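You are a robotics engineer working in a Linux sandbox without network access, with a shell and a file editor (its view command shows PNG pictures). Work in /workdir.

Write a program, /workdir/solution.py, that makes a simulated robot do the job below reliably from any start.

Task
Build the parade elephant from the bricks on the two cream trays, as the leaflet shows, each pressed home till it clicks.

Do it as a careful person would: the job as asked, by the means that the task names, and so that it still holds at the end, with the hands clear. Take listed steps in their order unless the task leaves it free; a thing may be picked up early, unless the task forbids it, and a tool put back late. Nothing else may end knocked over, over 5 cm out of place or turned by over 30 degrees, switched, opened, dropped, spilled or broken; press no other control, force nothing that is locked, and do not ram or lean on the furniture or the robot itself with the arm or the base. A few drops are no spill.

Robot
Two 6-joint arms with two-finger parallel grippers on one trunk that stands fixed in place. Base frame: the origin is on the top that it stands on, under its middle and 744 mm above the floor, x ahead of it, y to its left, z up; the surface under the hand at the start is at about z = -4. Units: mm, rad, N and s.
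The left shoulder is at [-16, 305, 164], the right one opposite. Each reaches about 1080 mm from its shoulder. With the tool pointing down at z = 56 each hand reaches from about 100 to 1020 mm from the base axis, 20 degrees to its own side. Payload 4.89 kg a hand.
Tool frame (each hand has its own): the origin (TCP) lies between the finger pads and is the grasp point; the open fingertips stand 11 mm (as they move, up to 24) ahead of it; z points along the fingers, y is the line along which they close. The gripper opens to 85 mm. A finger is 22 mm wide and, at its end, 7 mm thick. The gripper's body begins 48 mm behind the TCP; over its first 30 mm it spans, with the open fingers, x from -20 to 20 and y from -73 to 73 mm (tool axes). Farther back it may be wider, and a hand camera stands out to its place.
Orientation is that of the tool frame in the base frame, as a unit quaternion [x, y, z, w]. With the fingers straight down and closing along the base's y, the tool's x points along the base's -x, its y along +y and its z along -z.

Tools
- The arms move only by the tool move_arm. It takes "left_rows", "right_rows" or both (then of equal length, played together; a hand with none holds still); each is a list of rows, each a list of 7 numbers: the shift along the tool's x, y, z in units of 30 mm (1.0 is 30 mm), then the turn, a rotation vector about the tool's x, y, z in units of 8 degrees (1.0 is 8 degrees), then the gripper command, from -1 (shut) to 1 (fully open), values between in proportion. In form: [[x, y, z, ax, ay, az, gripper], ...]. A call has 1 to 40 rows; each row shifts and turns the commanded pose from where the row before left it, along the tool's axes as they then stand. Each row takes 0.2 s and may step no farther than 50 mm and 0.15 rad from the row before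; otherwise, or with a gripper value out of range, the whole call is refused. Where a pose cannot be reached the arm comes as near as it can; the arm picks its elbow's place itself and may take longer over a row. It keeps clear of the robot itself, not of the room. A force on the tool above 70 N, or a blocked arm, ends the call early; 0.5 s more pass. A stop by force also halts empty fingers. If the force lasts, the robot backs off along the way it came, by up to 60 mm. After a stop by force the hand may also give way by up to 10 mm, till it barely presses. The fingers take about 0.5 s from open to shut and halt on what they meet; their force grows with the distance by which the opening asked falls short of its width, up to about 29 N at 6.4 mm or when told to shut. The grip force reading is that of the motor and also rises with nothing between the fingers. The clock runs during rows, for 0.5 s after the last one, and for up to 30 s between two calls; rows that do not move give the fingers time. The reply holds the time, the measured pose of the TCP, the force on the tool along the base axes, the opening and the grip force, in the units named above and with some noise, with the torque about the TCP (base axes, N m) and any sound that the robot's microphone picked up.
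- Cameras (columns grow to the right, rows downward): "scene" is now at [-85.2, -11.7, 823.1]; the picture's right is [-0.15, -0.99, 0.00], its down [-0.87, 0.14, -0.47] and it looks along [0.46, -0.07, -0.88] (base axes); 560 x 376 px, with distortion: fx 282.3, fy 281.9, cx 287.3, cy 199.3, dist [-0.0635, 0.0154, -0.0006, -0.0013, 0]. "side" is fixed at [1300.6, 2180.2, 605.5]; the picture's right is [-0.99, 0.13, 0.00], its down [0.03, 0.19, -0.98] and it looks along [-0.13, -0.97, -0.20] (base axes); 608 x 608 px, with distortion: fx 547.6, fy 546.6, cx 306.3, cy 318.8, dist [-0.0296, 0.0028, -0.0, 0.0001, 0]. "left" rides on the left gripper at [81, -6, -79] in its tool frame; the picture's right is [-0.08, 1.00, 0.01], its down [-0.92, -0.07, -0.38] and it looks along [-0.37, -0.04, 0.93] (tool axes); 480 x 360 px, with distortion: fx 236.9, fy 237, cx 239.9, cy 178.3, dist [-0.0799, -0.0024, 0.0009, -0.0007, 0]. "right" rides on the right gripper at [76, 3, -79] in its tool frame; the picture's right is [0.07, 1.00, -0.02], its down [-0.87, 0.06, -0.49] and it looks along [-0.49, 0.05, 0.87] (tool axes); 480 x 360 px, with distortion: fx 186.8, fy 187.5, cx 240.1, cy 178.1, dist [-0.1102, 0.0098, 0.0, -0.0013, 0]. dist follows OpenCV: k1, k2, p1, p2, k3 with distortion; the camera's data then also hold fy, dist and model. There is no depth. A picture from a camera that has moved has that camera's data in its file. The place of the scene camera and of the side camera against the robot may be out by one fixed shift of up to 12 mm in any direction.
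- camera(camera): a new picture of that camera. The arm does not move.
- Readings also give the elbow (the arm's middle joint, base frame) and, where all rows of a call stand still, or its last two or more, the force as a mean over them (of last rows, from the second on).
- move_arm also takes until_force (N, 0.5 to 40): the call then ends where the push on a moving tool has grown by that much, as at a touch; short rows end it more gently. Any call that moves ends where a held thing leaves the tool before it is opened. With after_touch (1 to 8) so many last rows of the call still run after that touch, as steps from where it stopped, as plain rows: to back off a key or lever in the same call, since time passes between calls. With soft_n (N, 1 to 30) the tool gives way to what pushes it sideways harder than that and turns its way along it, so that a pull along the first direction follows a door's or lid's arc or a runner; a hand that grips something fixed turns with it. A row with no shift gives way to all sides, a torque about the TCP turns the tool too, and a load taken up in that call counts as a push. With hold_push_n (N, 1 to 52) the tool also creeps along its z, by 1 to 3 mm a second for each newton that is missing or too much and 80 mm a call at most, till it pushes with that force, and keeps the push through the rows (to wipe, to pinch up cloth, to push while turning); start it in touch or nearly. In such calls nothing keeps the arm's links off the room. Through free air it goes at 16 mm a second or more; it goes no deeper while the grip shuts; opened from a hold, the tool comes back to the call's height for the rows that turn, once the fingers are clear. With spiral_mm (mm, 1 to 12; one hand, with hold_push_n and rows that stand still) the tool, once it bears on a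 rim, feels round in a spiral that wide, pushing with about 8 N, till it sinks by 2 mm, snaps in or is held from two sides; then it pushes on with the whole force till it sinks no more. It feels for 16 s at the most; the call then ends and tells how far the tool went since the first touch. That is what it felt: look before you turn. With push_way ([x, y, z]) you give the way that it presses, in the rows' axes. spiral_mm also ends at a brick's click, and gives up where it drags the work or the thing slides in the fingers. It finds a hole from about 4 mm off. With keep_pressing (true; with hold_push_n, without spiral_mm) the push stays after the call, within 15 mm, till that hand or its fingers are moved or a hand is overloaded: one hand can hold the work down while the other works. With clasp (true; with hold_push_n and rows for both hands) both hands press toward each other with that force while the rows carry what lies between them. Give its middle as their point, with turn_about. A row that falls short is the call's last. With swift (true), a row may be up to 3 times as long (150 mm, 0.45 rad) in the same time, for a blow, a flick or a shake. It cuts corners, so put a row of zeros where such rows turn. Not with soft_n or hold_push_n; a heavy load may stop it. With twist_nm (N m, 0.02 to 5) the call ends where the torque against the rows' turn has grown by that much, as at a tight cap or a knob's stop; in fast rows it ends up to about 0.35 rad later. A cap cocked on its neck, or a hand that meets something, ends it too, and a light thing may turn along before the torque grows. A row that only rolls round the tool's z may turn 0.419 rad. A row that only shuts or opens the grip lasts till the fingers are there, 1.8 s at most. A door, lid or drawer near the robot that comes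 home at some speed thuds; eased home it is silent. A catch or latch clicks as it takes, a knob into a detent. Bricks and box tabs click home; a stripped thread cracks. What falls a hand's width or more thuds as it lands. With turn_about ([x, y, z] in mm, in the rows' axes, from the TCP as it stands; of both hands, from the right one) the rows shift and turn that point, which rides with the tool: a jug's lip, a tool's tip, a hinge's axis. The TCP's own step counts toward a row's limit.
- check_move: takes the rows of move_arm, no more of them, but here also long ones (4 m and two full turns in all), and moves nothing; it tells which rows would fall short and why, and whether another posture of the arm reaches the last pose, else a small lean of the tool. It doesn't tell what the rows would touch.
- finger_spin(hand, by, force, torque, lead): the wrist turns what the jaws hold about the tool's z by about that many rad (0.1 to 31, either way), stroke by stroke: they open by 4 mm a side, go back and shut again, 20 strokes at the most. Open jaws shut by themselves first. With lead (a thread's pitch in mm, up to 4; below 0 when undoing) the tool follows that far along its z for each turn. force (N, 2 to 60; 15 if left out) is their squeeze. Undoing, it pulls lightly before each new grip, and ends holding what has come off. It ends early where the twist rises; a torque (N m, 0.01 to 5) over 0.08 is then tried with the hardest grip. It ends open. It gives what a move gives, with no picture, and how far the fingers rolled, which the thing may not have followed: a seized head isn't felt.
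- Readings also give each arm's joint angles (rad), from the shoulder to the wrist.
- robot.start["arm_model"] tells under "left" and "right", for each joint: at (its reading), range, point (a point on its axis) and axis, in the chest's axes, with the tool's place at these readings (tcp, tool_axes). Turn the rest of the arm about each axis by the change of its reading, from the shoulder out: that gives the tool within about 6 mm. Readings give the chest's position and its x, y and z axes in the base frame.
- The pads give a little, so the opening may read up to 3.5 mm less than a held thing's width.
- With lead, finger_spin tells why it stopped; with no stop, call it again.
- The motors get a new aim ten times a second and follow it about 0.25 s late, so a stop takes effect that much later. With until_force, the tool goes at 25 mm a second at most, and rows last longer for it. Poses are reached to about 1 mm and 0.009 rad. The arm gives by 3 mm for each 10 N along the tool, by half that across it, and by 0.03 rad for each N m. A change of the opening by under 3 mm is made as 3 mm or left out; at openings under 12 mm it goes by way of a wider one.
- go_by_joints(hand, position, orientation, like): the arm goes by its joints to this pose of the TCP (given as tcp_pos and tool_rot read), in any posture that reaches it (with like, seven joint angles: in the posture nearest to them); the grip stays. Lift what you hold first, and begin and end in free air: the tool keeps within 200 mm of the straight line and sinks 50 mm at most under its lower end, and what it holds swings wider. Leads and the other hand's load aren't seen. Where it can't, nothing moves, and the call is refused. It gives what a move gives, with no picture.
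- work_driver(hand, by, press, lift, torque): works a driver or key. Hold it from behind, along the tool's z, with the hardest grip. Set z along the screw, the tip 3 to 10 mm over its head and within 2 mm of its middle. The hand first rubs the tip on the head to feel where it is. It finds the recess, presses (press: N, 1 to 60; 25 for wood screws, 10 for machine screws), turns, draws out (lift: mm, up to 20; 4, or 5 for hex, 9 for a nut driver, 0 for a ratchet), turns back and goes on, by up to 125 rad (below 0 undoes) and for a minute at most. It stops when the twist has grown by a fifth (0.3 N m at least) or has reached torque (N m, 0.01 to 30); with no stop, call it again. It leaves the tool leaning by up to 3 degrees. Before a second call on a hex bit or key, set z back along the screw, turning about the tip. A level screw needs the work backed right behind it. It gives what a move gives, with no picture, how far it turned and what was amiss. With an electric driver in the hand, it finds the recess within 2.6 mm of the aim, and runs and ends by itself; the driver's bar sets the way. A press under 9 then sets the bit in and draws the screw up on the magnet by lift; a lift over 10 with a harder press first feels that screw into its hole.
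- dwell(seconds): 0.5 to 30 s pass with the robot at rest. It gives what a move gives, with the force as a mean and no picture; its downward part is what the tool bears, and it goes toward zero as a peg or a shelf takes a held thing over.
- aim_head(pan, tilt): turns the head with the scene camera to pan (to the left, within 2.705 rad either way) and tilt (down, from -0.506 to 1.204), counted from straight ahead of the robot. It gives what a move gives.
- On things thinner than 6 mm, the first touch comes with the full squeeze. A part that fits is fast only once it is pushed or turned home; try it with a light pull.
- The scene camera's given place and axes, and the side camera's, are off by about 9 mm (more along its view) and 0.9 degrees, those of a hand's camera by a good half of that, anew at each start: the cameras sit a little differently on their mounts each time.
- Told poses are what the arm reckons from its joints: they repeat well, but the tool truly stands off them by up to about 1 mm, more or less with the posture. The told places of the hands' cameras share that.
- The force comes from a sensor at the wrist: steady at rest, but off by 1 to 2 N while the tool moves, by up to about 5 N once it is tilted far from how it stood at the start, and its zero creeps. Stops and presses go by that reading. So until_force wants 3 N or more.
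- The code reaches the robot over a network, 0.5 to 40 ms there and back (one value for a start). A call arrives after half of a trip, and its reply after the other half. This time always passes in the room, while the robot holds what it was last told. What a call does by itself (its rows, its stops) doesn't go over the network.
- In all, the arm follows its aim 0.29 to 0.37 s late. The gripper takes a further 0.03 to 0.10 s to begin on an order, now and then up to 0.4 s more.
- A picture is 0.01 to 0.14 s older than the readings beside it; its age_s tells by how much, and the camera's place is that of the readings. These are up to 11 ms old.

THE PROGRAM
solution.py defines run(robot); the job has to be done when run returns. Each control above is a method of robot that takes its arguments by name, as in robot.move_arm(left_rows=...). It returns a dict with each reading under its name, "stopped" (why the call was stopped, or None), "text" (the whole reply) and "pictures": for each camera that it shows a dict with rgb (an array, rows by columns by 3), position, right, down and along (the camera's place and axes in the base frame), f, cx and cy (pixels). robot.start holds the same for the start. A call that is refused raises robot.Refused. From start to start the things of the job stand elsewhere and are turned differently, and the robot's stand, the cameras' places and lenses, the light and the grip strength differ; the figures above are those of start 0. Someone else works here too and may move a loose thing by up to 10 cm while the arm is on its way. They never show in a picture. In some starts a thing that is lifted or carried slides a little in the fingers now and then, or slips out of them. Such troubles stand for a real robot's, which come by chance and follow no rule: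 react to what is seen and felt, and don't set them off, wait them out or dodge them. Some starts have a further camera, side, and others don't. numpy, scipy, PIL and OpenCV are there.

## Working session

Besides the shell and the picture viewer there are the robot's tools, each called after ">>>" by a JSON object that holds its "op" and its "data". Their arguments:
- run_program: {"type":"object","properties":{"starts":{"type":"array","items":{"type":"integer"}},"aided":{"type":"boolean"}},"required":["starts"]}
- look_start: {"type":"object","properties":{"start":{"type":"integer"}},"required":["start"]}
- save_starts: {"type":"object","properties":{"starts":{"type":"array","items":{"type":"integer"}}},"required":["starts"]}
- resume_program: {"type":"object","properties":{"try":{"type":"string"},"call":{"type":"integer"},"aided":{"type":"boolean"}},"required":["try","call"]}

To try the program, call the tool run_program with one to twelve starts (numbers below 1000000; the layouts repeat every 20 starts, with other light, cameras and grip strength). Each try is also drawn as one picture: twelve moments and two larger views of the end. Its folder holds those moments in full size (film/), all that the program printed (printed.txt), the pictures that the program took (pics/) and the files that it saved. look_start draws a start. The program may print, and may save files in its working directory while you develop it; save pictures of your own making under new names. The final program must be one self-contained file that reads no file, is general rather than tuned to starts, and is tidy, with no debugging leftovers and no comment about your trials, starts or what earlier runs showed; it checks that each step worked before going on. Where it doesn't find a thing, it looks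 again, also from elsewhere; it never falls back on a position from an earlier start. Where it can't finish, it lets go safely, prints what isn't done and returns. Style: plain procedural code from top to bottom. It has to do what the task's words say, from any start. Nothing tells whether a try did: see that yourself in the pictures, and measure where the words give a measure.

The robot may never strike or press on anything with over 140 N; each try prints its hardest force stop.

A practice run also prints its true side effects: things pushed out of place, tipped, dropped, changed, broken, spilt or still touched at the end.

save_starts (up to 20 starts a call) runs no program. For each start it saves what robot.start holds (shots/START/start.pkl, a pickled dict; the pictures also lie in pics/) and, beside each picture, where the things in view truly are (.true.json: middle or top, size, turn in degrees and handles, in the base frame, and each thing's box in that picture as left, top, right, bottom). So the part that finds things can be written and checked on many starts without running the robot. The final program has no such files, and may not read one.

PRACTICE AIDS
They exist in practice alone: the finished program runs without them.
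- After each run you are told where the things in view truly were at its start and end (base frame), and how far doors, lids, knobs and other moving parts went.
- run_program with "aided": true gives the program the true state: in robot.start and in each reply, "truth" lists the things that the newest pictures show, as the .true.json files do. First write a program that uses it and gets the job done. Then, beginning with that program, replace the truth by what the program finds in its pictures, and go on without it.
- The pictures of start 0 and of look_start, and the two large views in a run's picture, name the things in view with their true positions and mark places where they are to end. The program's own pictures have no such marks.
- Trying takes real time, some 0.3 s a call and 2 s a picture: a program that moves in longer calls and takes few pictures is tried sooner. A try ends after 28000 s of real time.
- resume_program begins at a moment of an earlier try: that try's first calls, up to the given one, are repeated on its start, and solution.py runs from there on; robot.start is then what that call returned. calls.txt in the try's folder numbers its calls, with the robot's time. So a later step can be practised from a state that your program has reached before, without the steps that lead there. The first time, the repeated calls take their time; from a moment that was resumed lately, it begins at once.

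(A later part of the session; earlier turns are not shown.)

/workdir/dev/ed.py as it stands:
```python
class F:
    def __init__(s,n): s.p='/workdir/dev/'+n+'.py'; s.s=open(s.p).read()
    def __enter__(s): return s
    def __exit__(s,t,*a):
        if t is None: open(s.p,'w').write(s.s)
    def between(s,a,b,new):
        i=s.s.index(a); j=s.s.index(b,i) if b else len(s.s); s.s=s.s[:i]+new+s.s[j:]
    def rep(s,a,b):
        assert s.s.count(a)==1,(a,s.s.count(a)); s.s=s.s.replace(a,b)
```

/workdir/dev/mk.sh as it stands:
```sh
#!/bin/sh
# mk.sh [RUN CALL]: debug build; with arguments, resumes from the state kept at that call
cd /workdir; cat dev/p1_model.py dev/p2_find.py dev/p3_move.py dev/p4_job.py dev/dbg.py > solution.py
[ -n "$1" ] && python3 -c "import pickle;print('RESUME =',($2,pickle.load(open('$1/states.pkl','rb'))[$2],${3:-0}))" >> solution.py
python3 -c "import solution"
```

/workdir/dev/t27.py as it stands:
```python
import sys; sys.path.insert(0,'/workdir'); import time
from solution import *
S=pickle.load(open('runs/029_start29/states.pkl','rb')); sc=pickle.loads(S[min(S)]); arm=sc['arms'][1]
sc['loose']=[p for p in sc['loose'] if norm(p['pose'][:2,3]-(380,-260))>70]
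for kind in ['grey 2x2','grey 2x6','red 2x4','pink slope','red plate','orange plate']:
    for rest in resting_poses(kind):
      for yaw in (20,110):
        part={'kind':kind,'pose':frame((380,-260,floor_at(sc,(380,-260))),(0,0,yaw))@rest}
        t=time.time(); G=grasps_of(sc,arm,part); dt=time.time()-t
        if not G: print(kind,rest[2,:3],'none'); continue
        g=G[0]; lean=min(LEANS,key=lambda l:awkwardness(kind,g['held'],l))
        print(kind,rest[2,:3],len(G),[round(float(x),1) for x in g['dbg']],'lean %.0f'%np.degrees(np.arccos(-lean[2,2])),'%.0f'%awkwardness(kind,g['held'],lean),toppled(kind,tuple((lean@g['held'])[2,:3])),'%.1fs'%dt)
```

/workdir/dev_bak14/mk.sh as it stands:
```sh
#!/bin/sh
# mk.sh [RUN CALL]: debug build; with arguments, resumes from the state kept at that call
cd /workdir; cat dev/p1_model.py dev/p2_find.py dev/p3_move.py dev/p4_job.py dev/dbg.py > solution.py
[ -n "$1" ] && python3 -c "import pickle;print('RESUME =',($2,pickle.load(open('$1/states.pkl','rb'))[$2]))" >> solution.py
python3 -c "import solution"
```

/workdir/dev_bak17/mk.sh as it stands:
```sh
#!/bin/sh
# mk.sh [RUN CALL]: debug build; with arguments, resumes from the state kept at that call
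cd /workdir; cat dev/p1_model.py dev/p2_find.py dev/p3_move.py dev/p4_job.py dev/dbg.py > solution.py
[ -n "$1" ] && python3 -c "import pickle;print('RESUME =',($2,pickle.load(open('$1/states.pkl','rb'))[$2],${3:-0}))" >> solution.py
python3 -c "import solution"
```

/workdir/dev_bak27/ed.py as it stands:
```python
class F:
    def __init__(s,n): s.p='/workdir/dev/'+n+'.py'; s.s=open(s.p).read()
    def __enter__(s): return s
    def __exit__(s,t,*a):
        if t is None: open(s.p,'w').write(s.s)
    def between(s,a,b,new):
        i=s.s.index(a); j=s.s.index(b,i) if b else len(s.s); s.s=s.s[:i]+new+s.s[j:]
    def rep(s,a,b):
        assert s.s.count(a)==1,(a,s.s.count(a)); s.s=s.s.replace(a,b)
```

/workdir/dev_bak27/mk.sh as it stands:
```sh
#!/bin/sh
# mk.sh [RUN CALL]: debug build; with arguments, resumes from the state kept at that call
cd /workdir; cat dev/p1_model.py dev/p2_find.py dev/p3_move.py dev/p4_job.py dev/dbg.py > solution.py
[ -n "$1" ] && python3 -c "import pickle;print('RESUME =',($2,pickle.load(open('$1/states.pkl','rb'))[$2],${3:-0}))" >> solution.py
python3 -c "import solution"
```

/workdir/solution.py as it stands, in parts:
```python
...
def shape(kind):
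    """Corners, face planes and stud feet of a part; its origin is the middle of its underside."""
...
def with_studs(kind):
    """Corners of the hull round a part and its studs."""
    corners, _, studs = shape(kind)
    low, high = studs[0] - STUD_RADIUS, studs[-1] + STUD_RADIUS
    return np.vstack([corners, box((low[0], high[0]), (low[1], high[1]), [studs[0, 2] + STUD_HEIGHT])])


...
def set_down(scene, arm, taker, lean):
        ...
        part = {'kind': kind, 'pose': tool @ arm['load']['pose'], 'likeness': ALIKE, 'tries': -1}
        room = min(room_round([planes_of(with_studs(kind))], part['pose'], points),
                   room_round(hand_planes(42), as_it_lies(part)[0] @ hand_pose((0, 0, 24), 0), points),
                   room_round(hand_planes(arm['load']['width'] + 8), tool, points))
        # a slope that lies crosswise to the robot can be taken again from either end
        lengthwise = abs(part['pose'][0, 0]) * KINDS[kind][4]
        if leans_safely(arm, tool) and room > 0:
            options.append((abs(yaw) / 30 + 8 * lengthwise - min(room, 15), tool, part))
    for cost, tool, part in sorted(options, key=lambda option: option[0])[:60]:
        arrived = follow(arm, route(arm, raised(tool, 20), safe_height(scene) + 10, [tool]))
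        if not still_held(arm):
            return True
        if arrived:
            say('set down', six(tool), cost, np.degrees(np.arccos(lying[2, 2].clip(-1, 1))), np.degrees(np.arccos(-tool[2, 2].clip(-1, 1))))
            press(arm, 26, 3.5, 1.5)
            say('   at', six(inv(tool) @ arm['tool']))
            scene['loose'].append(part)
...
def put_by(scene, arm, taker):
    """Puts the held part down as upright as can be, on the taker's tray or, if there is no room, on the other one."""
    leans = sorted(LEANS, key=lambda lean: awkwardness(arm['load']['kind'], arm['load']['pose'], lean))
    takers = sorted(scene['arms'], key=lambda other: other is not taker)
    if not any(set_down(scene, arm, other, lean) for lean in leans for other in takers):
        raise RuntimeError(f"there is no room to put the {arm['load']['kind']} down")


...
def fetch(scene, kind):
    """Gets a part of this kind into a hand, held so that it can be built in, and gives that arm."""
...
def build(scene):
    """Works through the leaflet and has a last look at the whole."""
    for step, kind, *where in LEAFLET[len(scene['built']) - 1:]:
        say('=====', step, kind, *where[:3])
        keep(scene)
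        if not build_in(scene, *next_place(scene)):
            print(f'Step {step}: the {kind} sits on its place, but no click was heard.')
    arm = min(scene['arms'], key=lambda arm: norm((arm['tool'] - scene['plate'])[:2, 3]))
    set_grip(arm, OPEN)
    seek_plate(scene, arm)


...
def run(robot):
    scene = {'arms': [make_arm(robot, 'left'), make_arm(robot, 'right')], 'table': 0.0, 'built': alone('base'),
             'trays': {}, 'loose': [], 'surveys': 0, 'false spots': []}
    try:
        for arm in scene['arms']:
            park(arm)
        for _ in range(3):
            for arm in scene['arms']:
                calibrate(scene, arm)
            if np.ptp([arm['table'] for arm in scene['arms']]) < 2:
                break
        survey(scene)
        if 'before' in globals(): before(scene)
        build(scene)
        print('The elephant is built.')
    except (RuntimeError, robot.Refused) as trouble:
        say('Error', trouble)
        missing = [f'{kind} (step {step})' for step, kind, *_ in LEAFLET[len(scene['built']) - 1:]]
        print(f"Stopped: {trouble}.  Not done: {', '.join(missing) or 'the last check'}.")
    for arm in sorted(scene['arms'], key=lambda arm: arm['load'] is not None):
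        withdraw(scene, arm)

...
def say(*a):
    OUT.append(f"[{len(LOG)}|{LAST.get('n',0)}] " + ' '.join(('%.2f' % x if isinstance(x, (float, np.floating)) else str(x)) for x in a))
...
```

```bash
cd /workdir; grep -E "^\[(6[0-9]|7[0-9]|8[0-2])\|" runs/030_start29/out.txt | grep -vE "slip |beside|SURVEY" | cut -c1-200; echo; grep -E "^\[(30[0-9]|31[0-9]|32[0-9])\|" runs/030_start29/out.txt | grep -vE "slip |beside|SURVEY" | cut -c1-200; echo;  grep -E "^\[(9[6-9]|10[0-2])\|" runs/030_start26/out.txt | grep -vE "slip |beside|SURVEY" | cut -c1-200
```

```text
[60|287] inspect red plate [250.23 186.77  35.77] 0.70
[61|290] FALLEN red plate [248.62 187.23   5.93] [-0.  0. -1.] 0.86
[61|290] inspect red plate [248.62 187.23  -0.  ] 0.86
[62|293] inspect red plate [250.22 186.87  36.06] 0.69
[63|296] FALLEN red plate [248.57 187.28   5.93] [-0. -0. -1.] 0.86
[63|296] inspect red plate [248.57 187.28  -0.  ] 0.86
[63|297] grasp (180, 0, 1.2, 5, -35, np.float64(8.5)) False
[64|299]   pre [-0.13 -0.43 -0.   -0.    0.   -0.23] 0.81
[64|302]   gripped 31.60 [ 0.25  0.06 -0.07  0.26  0.11 -0.04]
[64|305] set down [256.44 191.8   20.26 -93.83 -78.73 -63.29] -3.96 77.00 68.00
[64|306]    at [-0.29  0.32 -0.81 -0.04  0.12  0.06]
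[65|311] inspect red plate [263.67 229.96  35.8 ] 0.24
[66|314] FALLEN red plate [264.21 229.62   1.43] [0. 0. 1.] 0.23
[66|314] inspect red plate [264.21 229.62  35.47] 0.23
[77|351] inspect red plate [266.72 239.72  79.69] 0.67
[78|354] FALLEN red plate [265.53 239.85   5.93] [-0.  0. -1.] 0.87
[78|354] inspect red plate [265.53 239.85  -0.  ] 0.87
[78|355] grasp (180, 0, 1.2, 5, -35, np.float64(3.9)) False
[79|357]   pre [-0.18  0.11 -0.   -0.    0.    0.15] 0.79
[79|360]   gripped 31.60 [-0.37 -0.41 -0.25  0.06 -0.13 -0.02]
[79|363] set down [256.35 191.32  20.18 -93.83 -78.73 -63.29] -4.66 77.00 68.00
[79|364]    at [-0.86 -0.19 -0.04  0.28  0.13 -0.12]
[80|369] inspect red plate [268.38 222.85  26.12] 0.25
[81|372] FALLEN red plate [272.37 215.56  14.13] [-0.4   0.92  0.  ] 0.28
[81|372] inspect red plate [273.64 212.63  18.43] 0.28

[303|1233] inspect orange plate [ 292.99 -240.73  168.32] 0.61
[304|1236] FALLEN orange plate [ 291.42 -240.15    6.09] [-0.  0. -1.] 0.87
[304|1236] inspect orange plate [ 291.42 -240.15    0.  ] 0.87
[304|1259] grasp (0, 24, 1.2, 5, -15, np.float64(1.7)) False
[305|1261]   pre [-0.11 -0.04 -0.    0.    0.    0.1 ] 0.73
[305|1264]   gripped 31.60 [-0.78 -0.08  0.5  -0.2  -0.11  0.25]
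[305|1267] set down [ 311.6  -199.57   17.25   76.24  -90.86   51.42] -2.99 97.00 68.00
[305|1268]    at [-0.47 -0.38  0.04 -0.04  0.12  0.06]
[306|1273] inspect orange plate [ 304.02 -238.     77.45] 0.31
[307|1276] FALLEN orange plate [ 291.48 -232.51   40.67] [ 0.97 -0.25 -0.06] 0.56
[307|1276] inspect orange plate [ 288.39 -231.71  -10.7 ] 0.56
[318|1313] inspect orange plate [ 301.09 -251.23   77.01] 0.57
[319|1316] FALLEN orange plate [ 298.49 -249.93    6.09] [-0.  0. -1.] 0.89
[319|1316] inspect orange plate [ 298.49 -249.93   -0.  ] 0.89
[319|1317] grasp (0, -4, 1.2, 5, -35, np.float64(3.5)) False
[320|1319]   pre [ 0.22  0.46 -0.    0.   -0.   -0.19] 0.83
[320|1322]   gripped 31.60 [ 0.2   0.27 -0.21 -0.2  -0.21 -0.07]
[320|1325] set down [ 318.76 -185.37   39.78   57.83 -100.17   39.01] -13.00 77.00 68.00
[320|1326]    at [ 0.22 -0.79  0.21 -0.35 -0.21  0.09]
[321|1331] inspect orange plate [ 323.1  -184.18   65.96] 0.85
[321|1332] grasp (0, 0, 1.2, 5, 0, np.float64(10.8)) True
[322|1334]   pre [ 0.15  0.08 -0.    0.   -0.   -0.01] 0.85
[322|1337]   gripped 31.60 [-0.33 -0.29 -0.48  0.41 -0.01 -0.12]
[322|1338] GOT orange plate
[322|1340] set down [ 308.19 -204.     23.2     0.    180.      0.  ] -15.00 0.00 0.00
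[322|1341]    at [-0.91  0.   -0.2  -0.23  0.23  0.11]
[322|1343] Error test over
[322|1345] END time 2337.40 cpu 693.14

[97|415] inspect orange plate [ 267.15 -319.87  150.25] 0.58
[98|418] FALLEN orange plate [ 265.67 -319.92   11.64] [-0. -0. -1.] 0.85
[98|418] inspect orange plate [ 265.67 -319.92   -0.  ] 0.85
[98|419] grasp (180, 4, 1.2, 5, -35, np.float64(3.9)) False
[99|421]   pre [ 0.02 -0.33 -0.    0.    0.   -0.11] 0.80
[99|424]   gripped 31.60 [ 0.37 -0.39 -0.02  0.05  0.07  0.02]
[99|427] set down [ 407.4  -168.74   37.93   76.24  -90.86   51.42] -7.34 77.00 68.00
[99|428]    at [-0.73  0.62 -0.4   0.21 -0.    0.12]
[100|433] inspect orange plate [ 414.47 -172.85   84.7 ] 0.20
[101|436] FALLEN orange plate [ 383.05 -177.71   15.58] [0.11 0.99 0.1 ] 0.32
[101|436] inspect orange plate [ 382.7  -180.87   11.2 ] 0.32
```

```bash
cd /workdir/dev; cat > /tmp/e.py <<'EOF'
from ed import F
with F('p1_model') as f:
    f.rep('''    """Which of a part's own directions ends upward if it is let go with this one upward."""
    corners = with_studs(kind) - shape(kind)[0].mean(0)
''', '''    """Which of a part's own directions ends upward if it is let go with this one upward; its top is the heavier side."""
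    corners = with_studs(kind) - shape(kind)[0].mean(0) - (0, 0, 1.5)
''')
with F('p4_job') as f:
    f.rep("+ 25 * (lean[2, 2] > -0.5)", "+ 30 * (lean[2, 2] > -0.5)")
EOF
PYTHONPATH=. python3 /tmp/e.py && ./mk.sh; cd ..; python3 dev/t27.py | grep -E "\-1\.\] |-0.75"; dev/mk.sh runs/030_start29 284; cat >> solution.py <<'EOF'
def before(scene):
    for p in scene['loose']: p['tries'] = 0
    global survey
    _survey, n = survey, [0]
    def survey(scene):
        n[0] += 1
        if n[0] > 3: raise RuntimeError('too many')
        _survey(scene)
    arm = fetch(scene, 'red plate'); say('GOT'); put_by(scene, arm, arm)
    raise RuntimeError('over')
EOF
python3 -c "import solution"
```

```text
grey 2x2 [-0.  0. -1.] 376 [90.0, 0.0, 6.5, 5.0, -35.0, 17.1] lean 55 180 [1. 0. 0.] 0.4s
grey 2x2 [-0.  0. -1.] 376 [0.0, 0.0, 6.5, 5.0, -35.0, 17.1] lean 55 180 [-1.  0.  0.] 0.4s
grey 2x6 [-0.  0. -1.] 104 [180.0, 0.0, 6.5, 5.0, -25.0, 25.3] lean 68 204 [ 1.    0.   -0.01] 0.1s
grey 2x6 [-0.  0. -1.] 426 [0.0, 0.0, 6.5, 5.0, -35.0, 17.1] lean 55 180 [-1.    0.   -0.01] 0.5s
red 2x4 [-0.  0. -1.] 400 [90.0, 0.0, 6.5, 5.0, -35.0, 16.4] lean 55 180 [0. 1. 0.] 0.5s
red 2x4 [-0.  0. -1.] 504 [0.0, 0.0, 6.5, 5.0, -35.0, 17.1] lean 55 180 [-1.  0. -0.] 0.6s
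pink slope [-0.66  0.   -0.75] 53 [90.0, 0.0, 6.5, 5.0, 55.0, 22.6] lean 25 246 [-0.65  0.01 -0.76] 0.1s
pink slope [-0.66  0.   -0.75] 142 [270.0, 0.0, 6.5, 5.0, -60.0, 24.3] lean 68 60 [-0.01 -0.    1.  ] 0.2s
red plate [-0.  0. -1.] 184 [90.0, 0.0, 1.2, 5.0, -35.0, 14.0] lean 55 180 [ 1. -0. -0.] 0.2s
red plate [-0.  0. -1.] 184 [0.0, 0.0, 1.2, 5.0, -35.0, 14.0] lean 55 180 [-1.  0. -0.] 0.2s
orange plate [-0.  0. -1.] 192 [90.0, 0.0, 1.2, 5.0, -35.0, 12.0] lean 55 180 [ 0.  1. -0.] 0.3s
orange plate [-0.  0. -1.] 241 [0.0, 0.0, 1.2, 5.0, -35.0, 14.0] lean 68 96 [0. 0. 1.] 0.3s
```

>>> {"op": "resume_program", "data": {"try": "030_start29", "call": 284, "aided": true}}

```text
start 29: the program ran to its end; ended at 561 s after 51 calls; force stops 0; side effects: none; picture: runs/031_start29/film.png
truly, at the start (base frame, mm): green base plate middle [257.0, -2.0, -1.0], turned 35.0 degrees; grey two-by-two brick middle [377.0, 359.0, 10.0], turned 28.0 degrees; grey two-by-two brick middle [444.0, -280.0, 10.0], turned -60.0 degrees; grey two-by-two brick middle [238.0, -170.0, 10.0], turned -81.0 degrees; grey two-by-two brick middle [290.0, 362.0, 10.0], turned 41.0 degrees; grey two-by-two brick middle [410.0, 175.0, 10.0], turned -72.0 degrees; grey two-by-two brick middle [321.0, 197.0, 10.0], turned 0.0 degrees; grey two-by-six brick middle [350.0, -379.0, 10.0], turned -168.0 degrees; grey two-by-two brick middle [132.0, 206.0, 6.0], turned -95.0 degrees; red two-by-four brick middle [443.0, 345.0, 10.0], turned 90.0 degrees; grey two-by-four brick middle [242.0, -254.0, 10.0], turned -66.0 degrees; pink two-by-two sloped brick middle [413.0, -180.0, 10.0], turned 128.0 degrees; pink two-by-two sloped brick middle [360.0, 253.0, 10.0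], turned 166.0 degrees; grey two-by-two sloped brick middle [213.0, 276.0, 10.0], turned -3.0 degrees; yellow two-by-two brick middle [376.0, -253.0, 10.0], turned 19.0 degrees; orange two-by-four building plate middle [333.0, -171.0, 3.0], turned -177.0 degrees
truly, at the end (base frame, mm): green base plate middle [257.0, -2.0, -1.0], turned 35.0 degrees; grey two-by-two brick middle [377.0, 359.0, 10.0], turned 28.0 degrees; grey two-by-two brick middle [444.0, -280.0, 10.0], turned -60.0 degrees; grey two-by-two brick middle [238.0, -170.0, 10.0], turned -81.0 degrees; grey two-by-two brick middle [290.0, 362.0, 10.0], turned 41.0 degrees; grey two-by-two brick middle [410.0, 175.0, 10.0], turned -72.0 degrees; grey two-by-two brick middle [321.0, 197.0, 10.0], turned 0.0 degrees; grey two-by-six brick middle [350.0, -379.0, 10.0], turned -168.0 degrees; grey two-by-two brick middle [132.0, 206.0, 6.0], turned -95.0 degrees; red two-by-four brick middle [444.0, 345.0, 10.0], turned 90.0 degrees; grey two-by-two sloped brick middle [232.0, -355.0, 10.0], turned 74.0 degrees; grey two-by-four brick middle [242.0, -254.0, 10.0], turned -66.0 degrees; pink two-by-two sloped brick middle [449.0, -182.0, 4.0], turned 49.0 degrees; pink two-by-two sloped brick middle [356.0, 276.0, 10.0], turned -80.0 degrees; grey two-by-two sloped brick middle [213.0, 276.0, 10.0], turned -3.0 degrees; yellow two-by-two brick middle [340.0, -284.0, 10.0], turned -90.0 degrees
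Traceback (most recent call last):
  File "solution.py", line 1496, in run
    try: (resumed if RESUME else _run)(Spy(robot))
         ~~~~~~~~~~~~~~~~~~~~~~~~~~~~~^^^^^^^^^^^^
  File "solution.py", line 1491, in resumed
    if 'before' in globals(): before(scene)
                              ~~~~~~^^^^^^^
  File "solution.py", line 1510, in before
    raise RuntimeError('over')
RuntimeError: over
```

```bash
cd /workdir; grep -vE "slip |beside|SURVEY" runs/031_start29/out.txt | head -30 | cut -c1-200
```

```text
[1|287] inspect red plate [250.53 186.78  36.19] 0.69
[2|290] FALLEN red plate [248.76 187.43   5.93] [-0.  0. -1.] 0.85
[2|290] inspect red plate [248.76 187.43  -0.  ] 0.85
[2|291] grasp (180, 0, 1.2, 5, -35, np.float64(8.5)) False
[3|293]   pre [-0.26 -0.59 -0.   -0.    0.   -1.07] 0.79
[3|296]   gripped 31.60 [-0.2   0.2   0.36  0.08 -0.04 -0.09]
[3|299] set down [ 245.45  202.35   23.6    21.77 -123.49   11.33] -9.77 90.00 55.00
[3|300]    at [ 0.12 -0.03 -0.    0.2  -0.01  0.09]
[4|305] inspect red plate [230.02 193.65  -3.54] 0.17
[5|308] FALLEN red plate [227.96 195.77  14.13] [-0.94 -0.34 -0.  ] 0.88
[5|308] inspect red plate [ 230.97  196.86 -116.47] 0.88
[5|309] grasp (180, 0, np.float64(11.800000000000004), 5, -25, np.float64(13.2)) False
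[6|311]   pre [-0.17  0.01 -0.    0.   -0.    0.59] 0.88
[6|314]   gripped 31.60 [-0.15  0.04  0.12  0.03  0.04 -0.05]
[6|317] set down [ 246.31  202.66   20.51   21.77 -123.49   11.33] -8.70 10.00 55.00
[6|318]    at [-0.57 -0.11 -0.45 -0.04  0.15 -0.03]
[7|323] inspect red plate [228.69 195.56  15.5 ] 0.90
[7|324] grasp (0, 0, 1.2, 5, 0, np.float64(14.7)) True
[8|326]   pre [ 0.7   0.07 -0.   -0.    0.    0.25] 0.84
[8|329]   gripped 31.60 [-0.63 -0.76  0.56 -0.1  -0.13 -0.01]
[8|330] GOT
[8|332] set down [243.94 196.    22.     0.   180.     0.  ] -15.00 0.00 0.00
[8|333]    at [-0.36 -0.1   0.   -0.11  0.11 -0.11]
[8|335] Traceback (most recent call last):
  File "solution.py", line 1496, in run
    try: (resumed if RESUME else _run)(Spy(robot))
         ~~~~~~~~~~~~~~~~~~~~~~~~~~~~~^^^^^^^^^^^^
  File "solution.py", line 1491, in resumed
    if 'before' in globals(): before(scene)
                              ~~~~~~^^^^^^^
```

```bash
cd /workdir; cat > dev/clean.py <<'EOF'
"""Builds /workdir/solution.py from the dev sources without the debug lines."""
import re, ast, subprocess
src = ''.join(open(f'/workdir/dev/{p}.py').read() for p in ('p1_model', 'p2_find', 'p3_move', 'p4_job'))
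src, n = re.subn(r"        else:\n            say\('  NOT TAKEN'.*\n", '', src); assert n == 1
drop = re.compile(r"\s*(say\(|tag\(|keep\(|grasps\[-1\]\['dbg'\]|if 'before' in globals|if other is part and len\(views\) == 2: say)")
src = ''.join(l for l in src.splitlines(True) if not drop.match(l))
src = src.replace('step, kind, *where in', 'step, kind, *_ in').replace('for cost, tool, part in sorted(options', 'for _, tool, part in sorted(options')
assert not re.search(r'\b(say|tag|keep|six)\(', src)
open('/workdir/solution.py', 'w').write(src)
tree = ast.parse(src)
names = [n.id for n in ast.walk(tree) if isinstance(n, ast.Name) and isinstance(n.ctx, ast.Load)]
for node in tree.body:
    defined = [node.name] if isinstance(node, ast.FunctionDef) else [n.id for n in ast.walk(node) if isinstance(n, ast.Name) and isinstance(n.ctx, ast.Store)] if isinstance(node, ast.Assign) else []
    for d in defined:
        if d not in names and d != 'run': print('unused', d)
    if isinstance(node, ast.FunctionDef):
        loads = {n.id for n in ast.walk(node) if isinstance(n, ast.Name) and isinstance(n.ctx, ast.Load)}
        for d in {n.id for n in ast.walk(node) if isinstance(n, ast.Name) and isinstance(n.ctx, ast.Store)} | {a.arg for a in node.args.args}:
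            if d not in loads and d != '_': print('unused local', node.name, d)
print(len(src.splitlines()), 'lines, longest', max(map(len, src.splitlines())))
EOF
python3 dev/clean.py; python3 -c "import solution"; python3 -m pyflakes solution.py 2>&1 | head; awk 'length>130' solution.py | wc -l; awk 'length>120' solution.py | wc -l
```

```text
unused local mismatch cover
1413 lines, longest 141
python3.13: No module named pyflakes
13
38
```

```bash
cd /workdir; rm -rf dev_bak31; cp -r dev dev_bak31; dev/mk.sh; tail -2 solution.py | cut -c1-80
```

```text
    say('END time', LAST['read']['time'], 'cpu', _time.process_time() - t)
    pickle.dump(LOG, open('log.pkl', 'wb')); pickle.dump(STATES, open('states.pk
```

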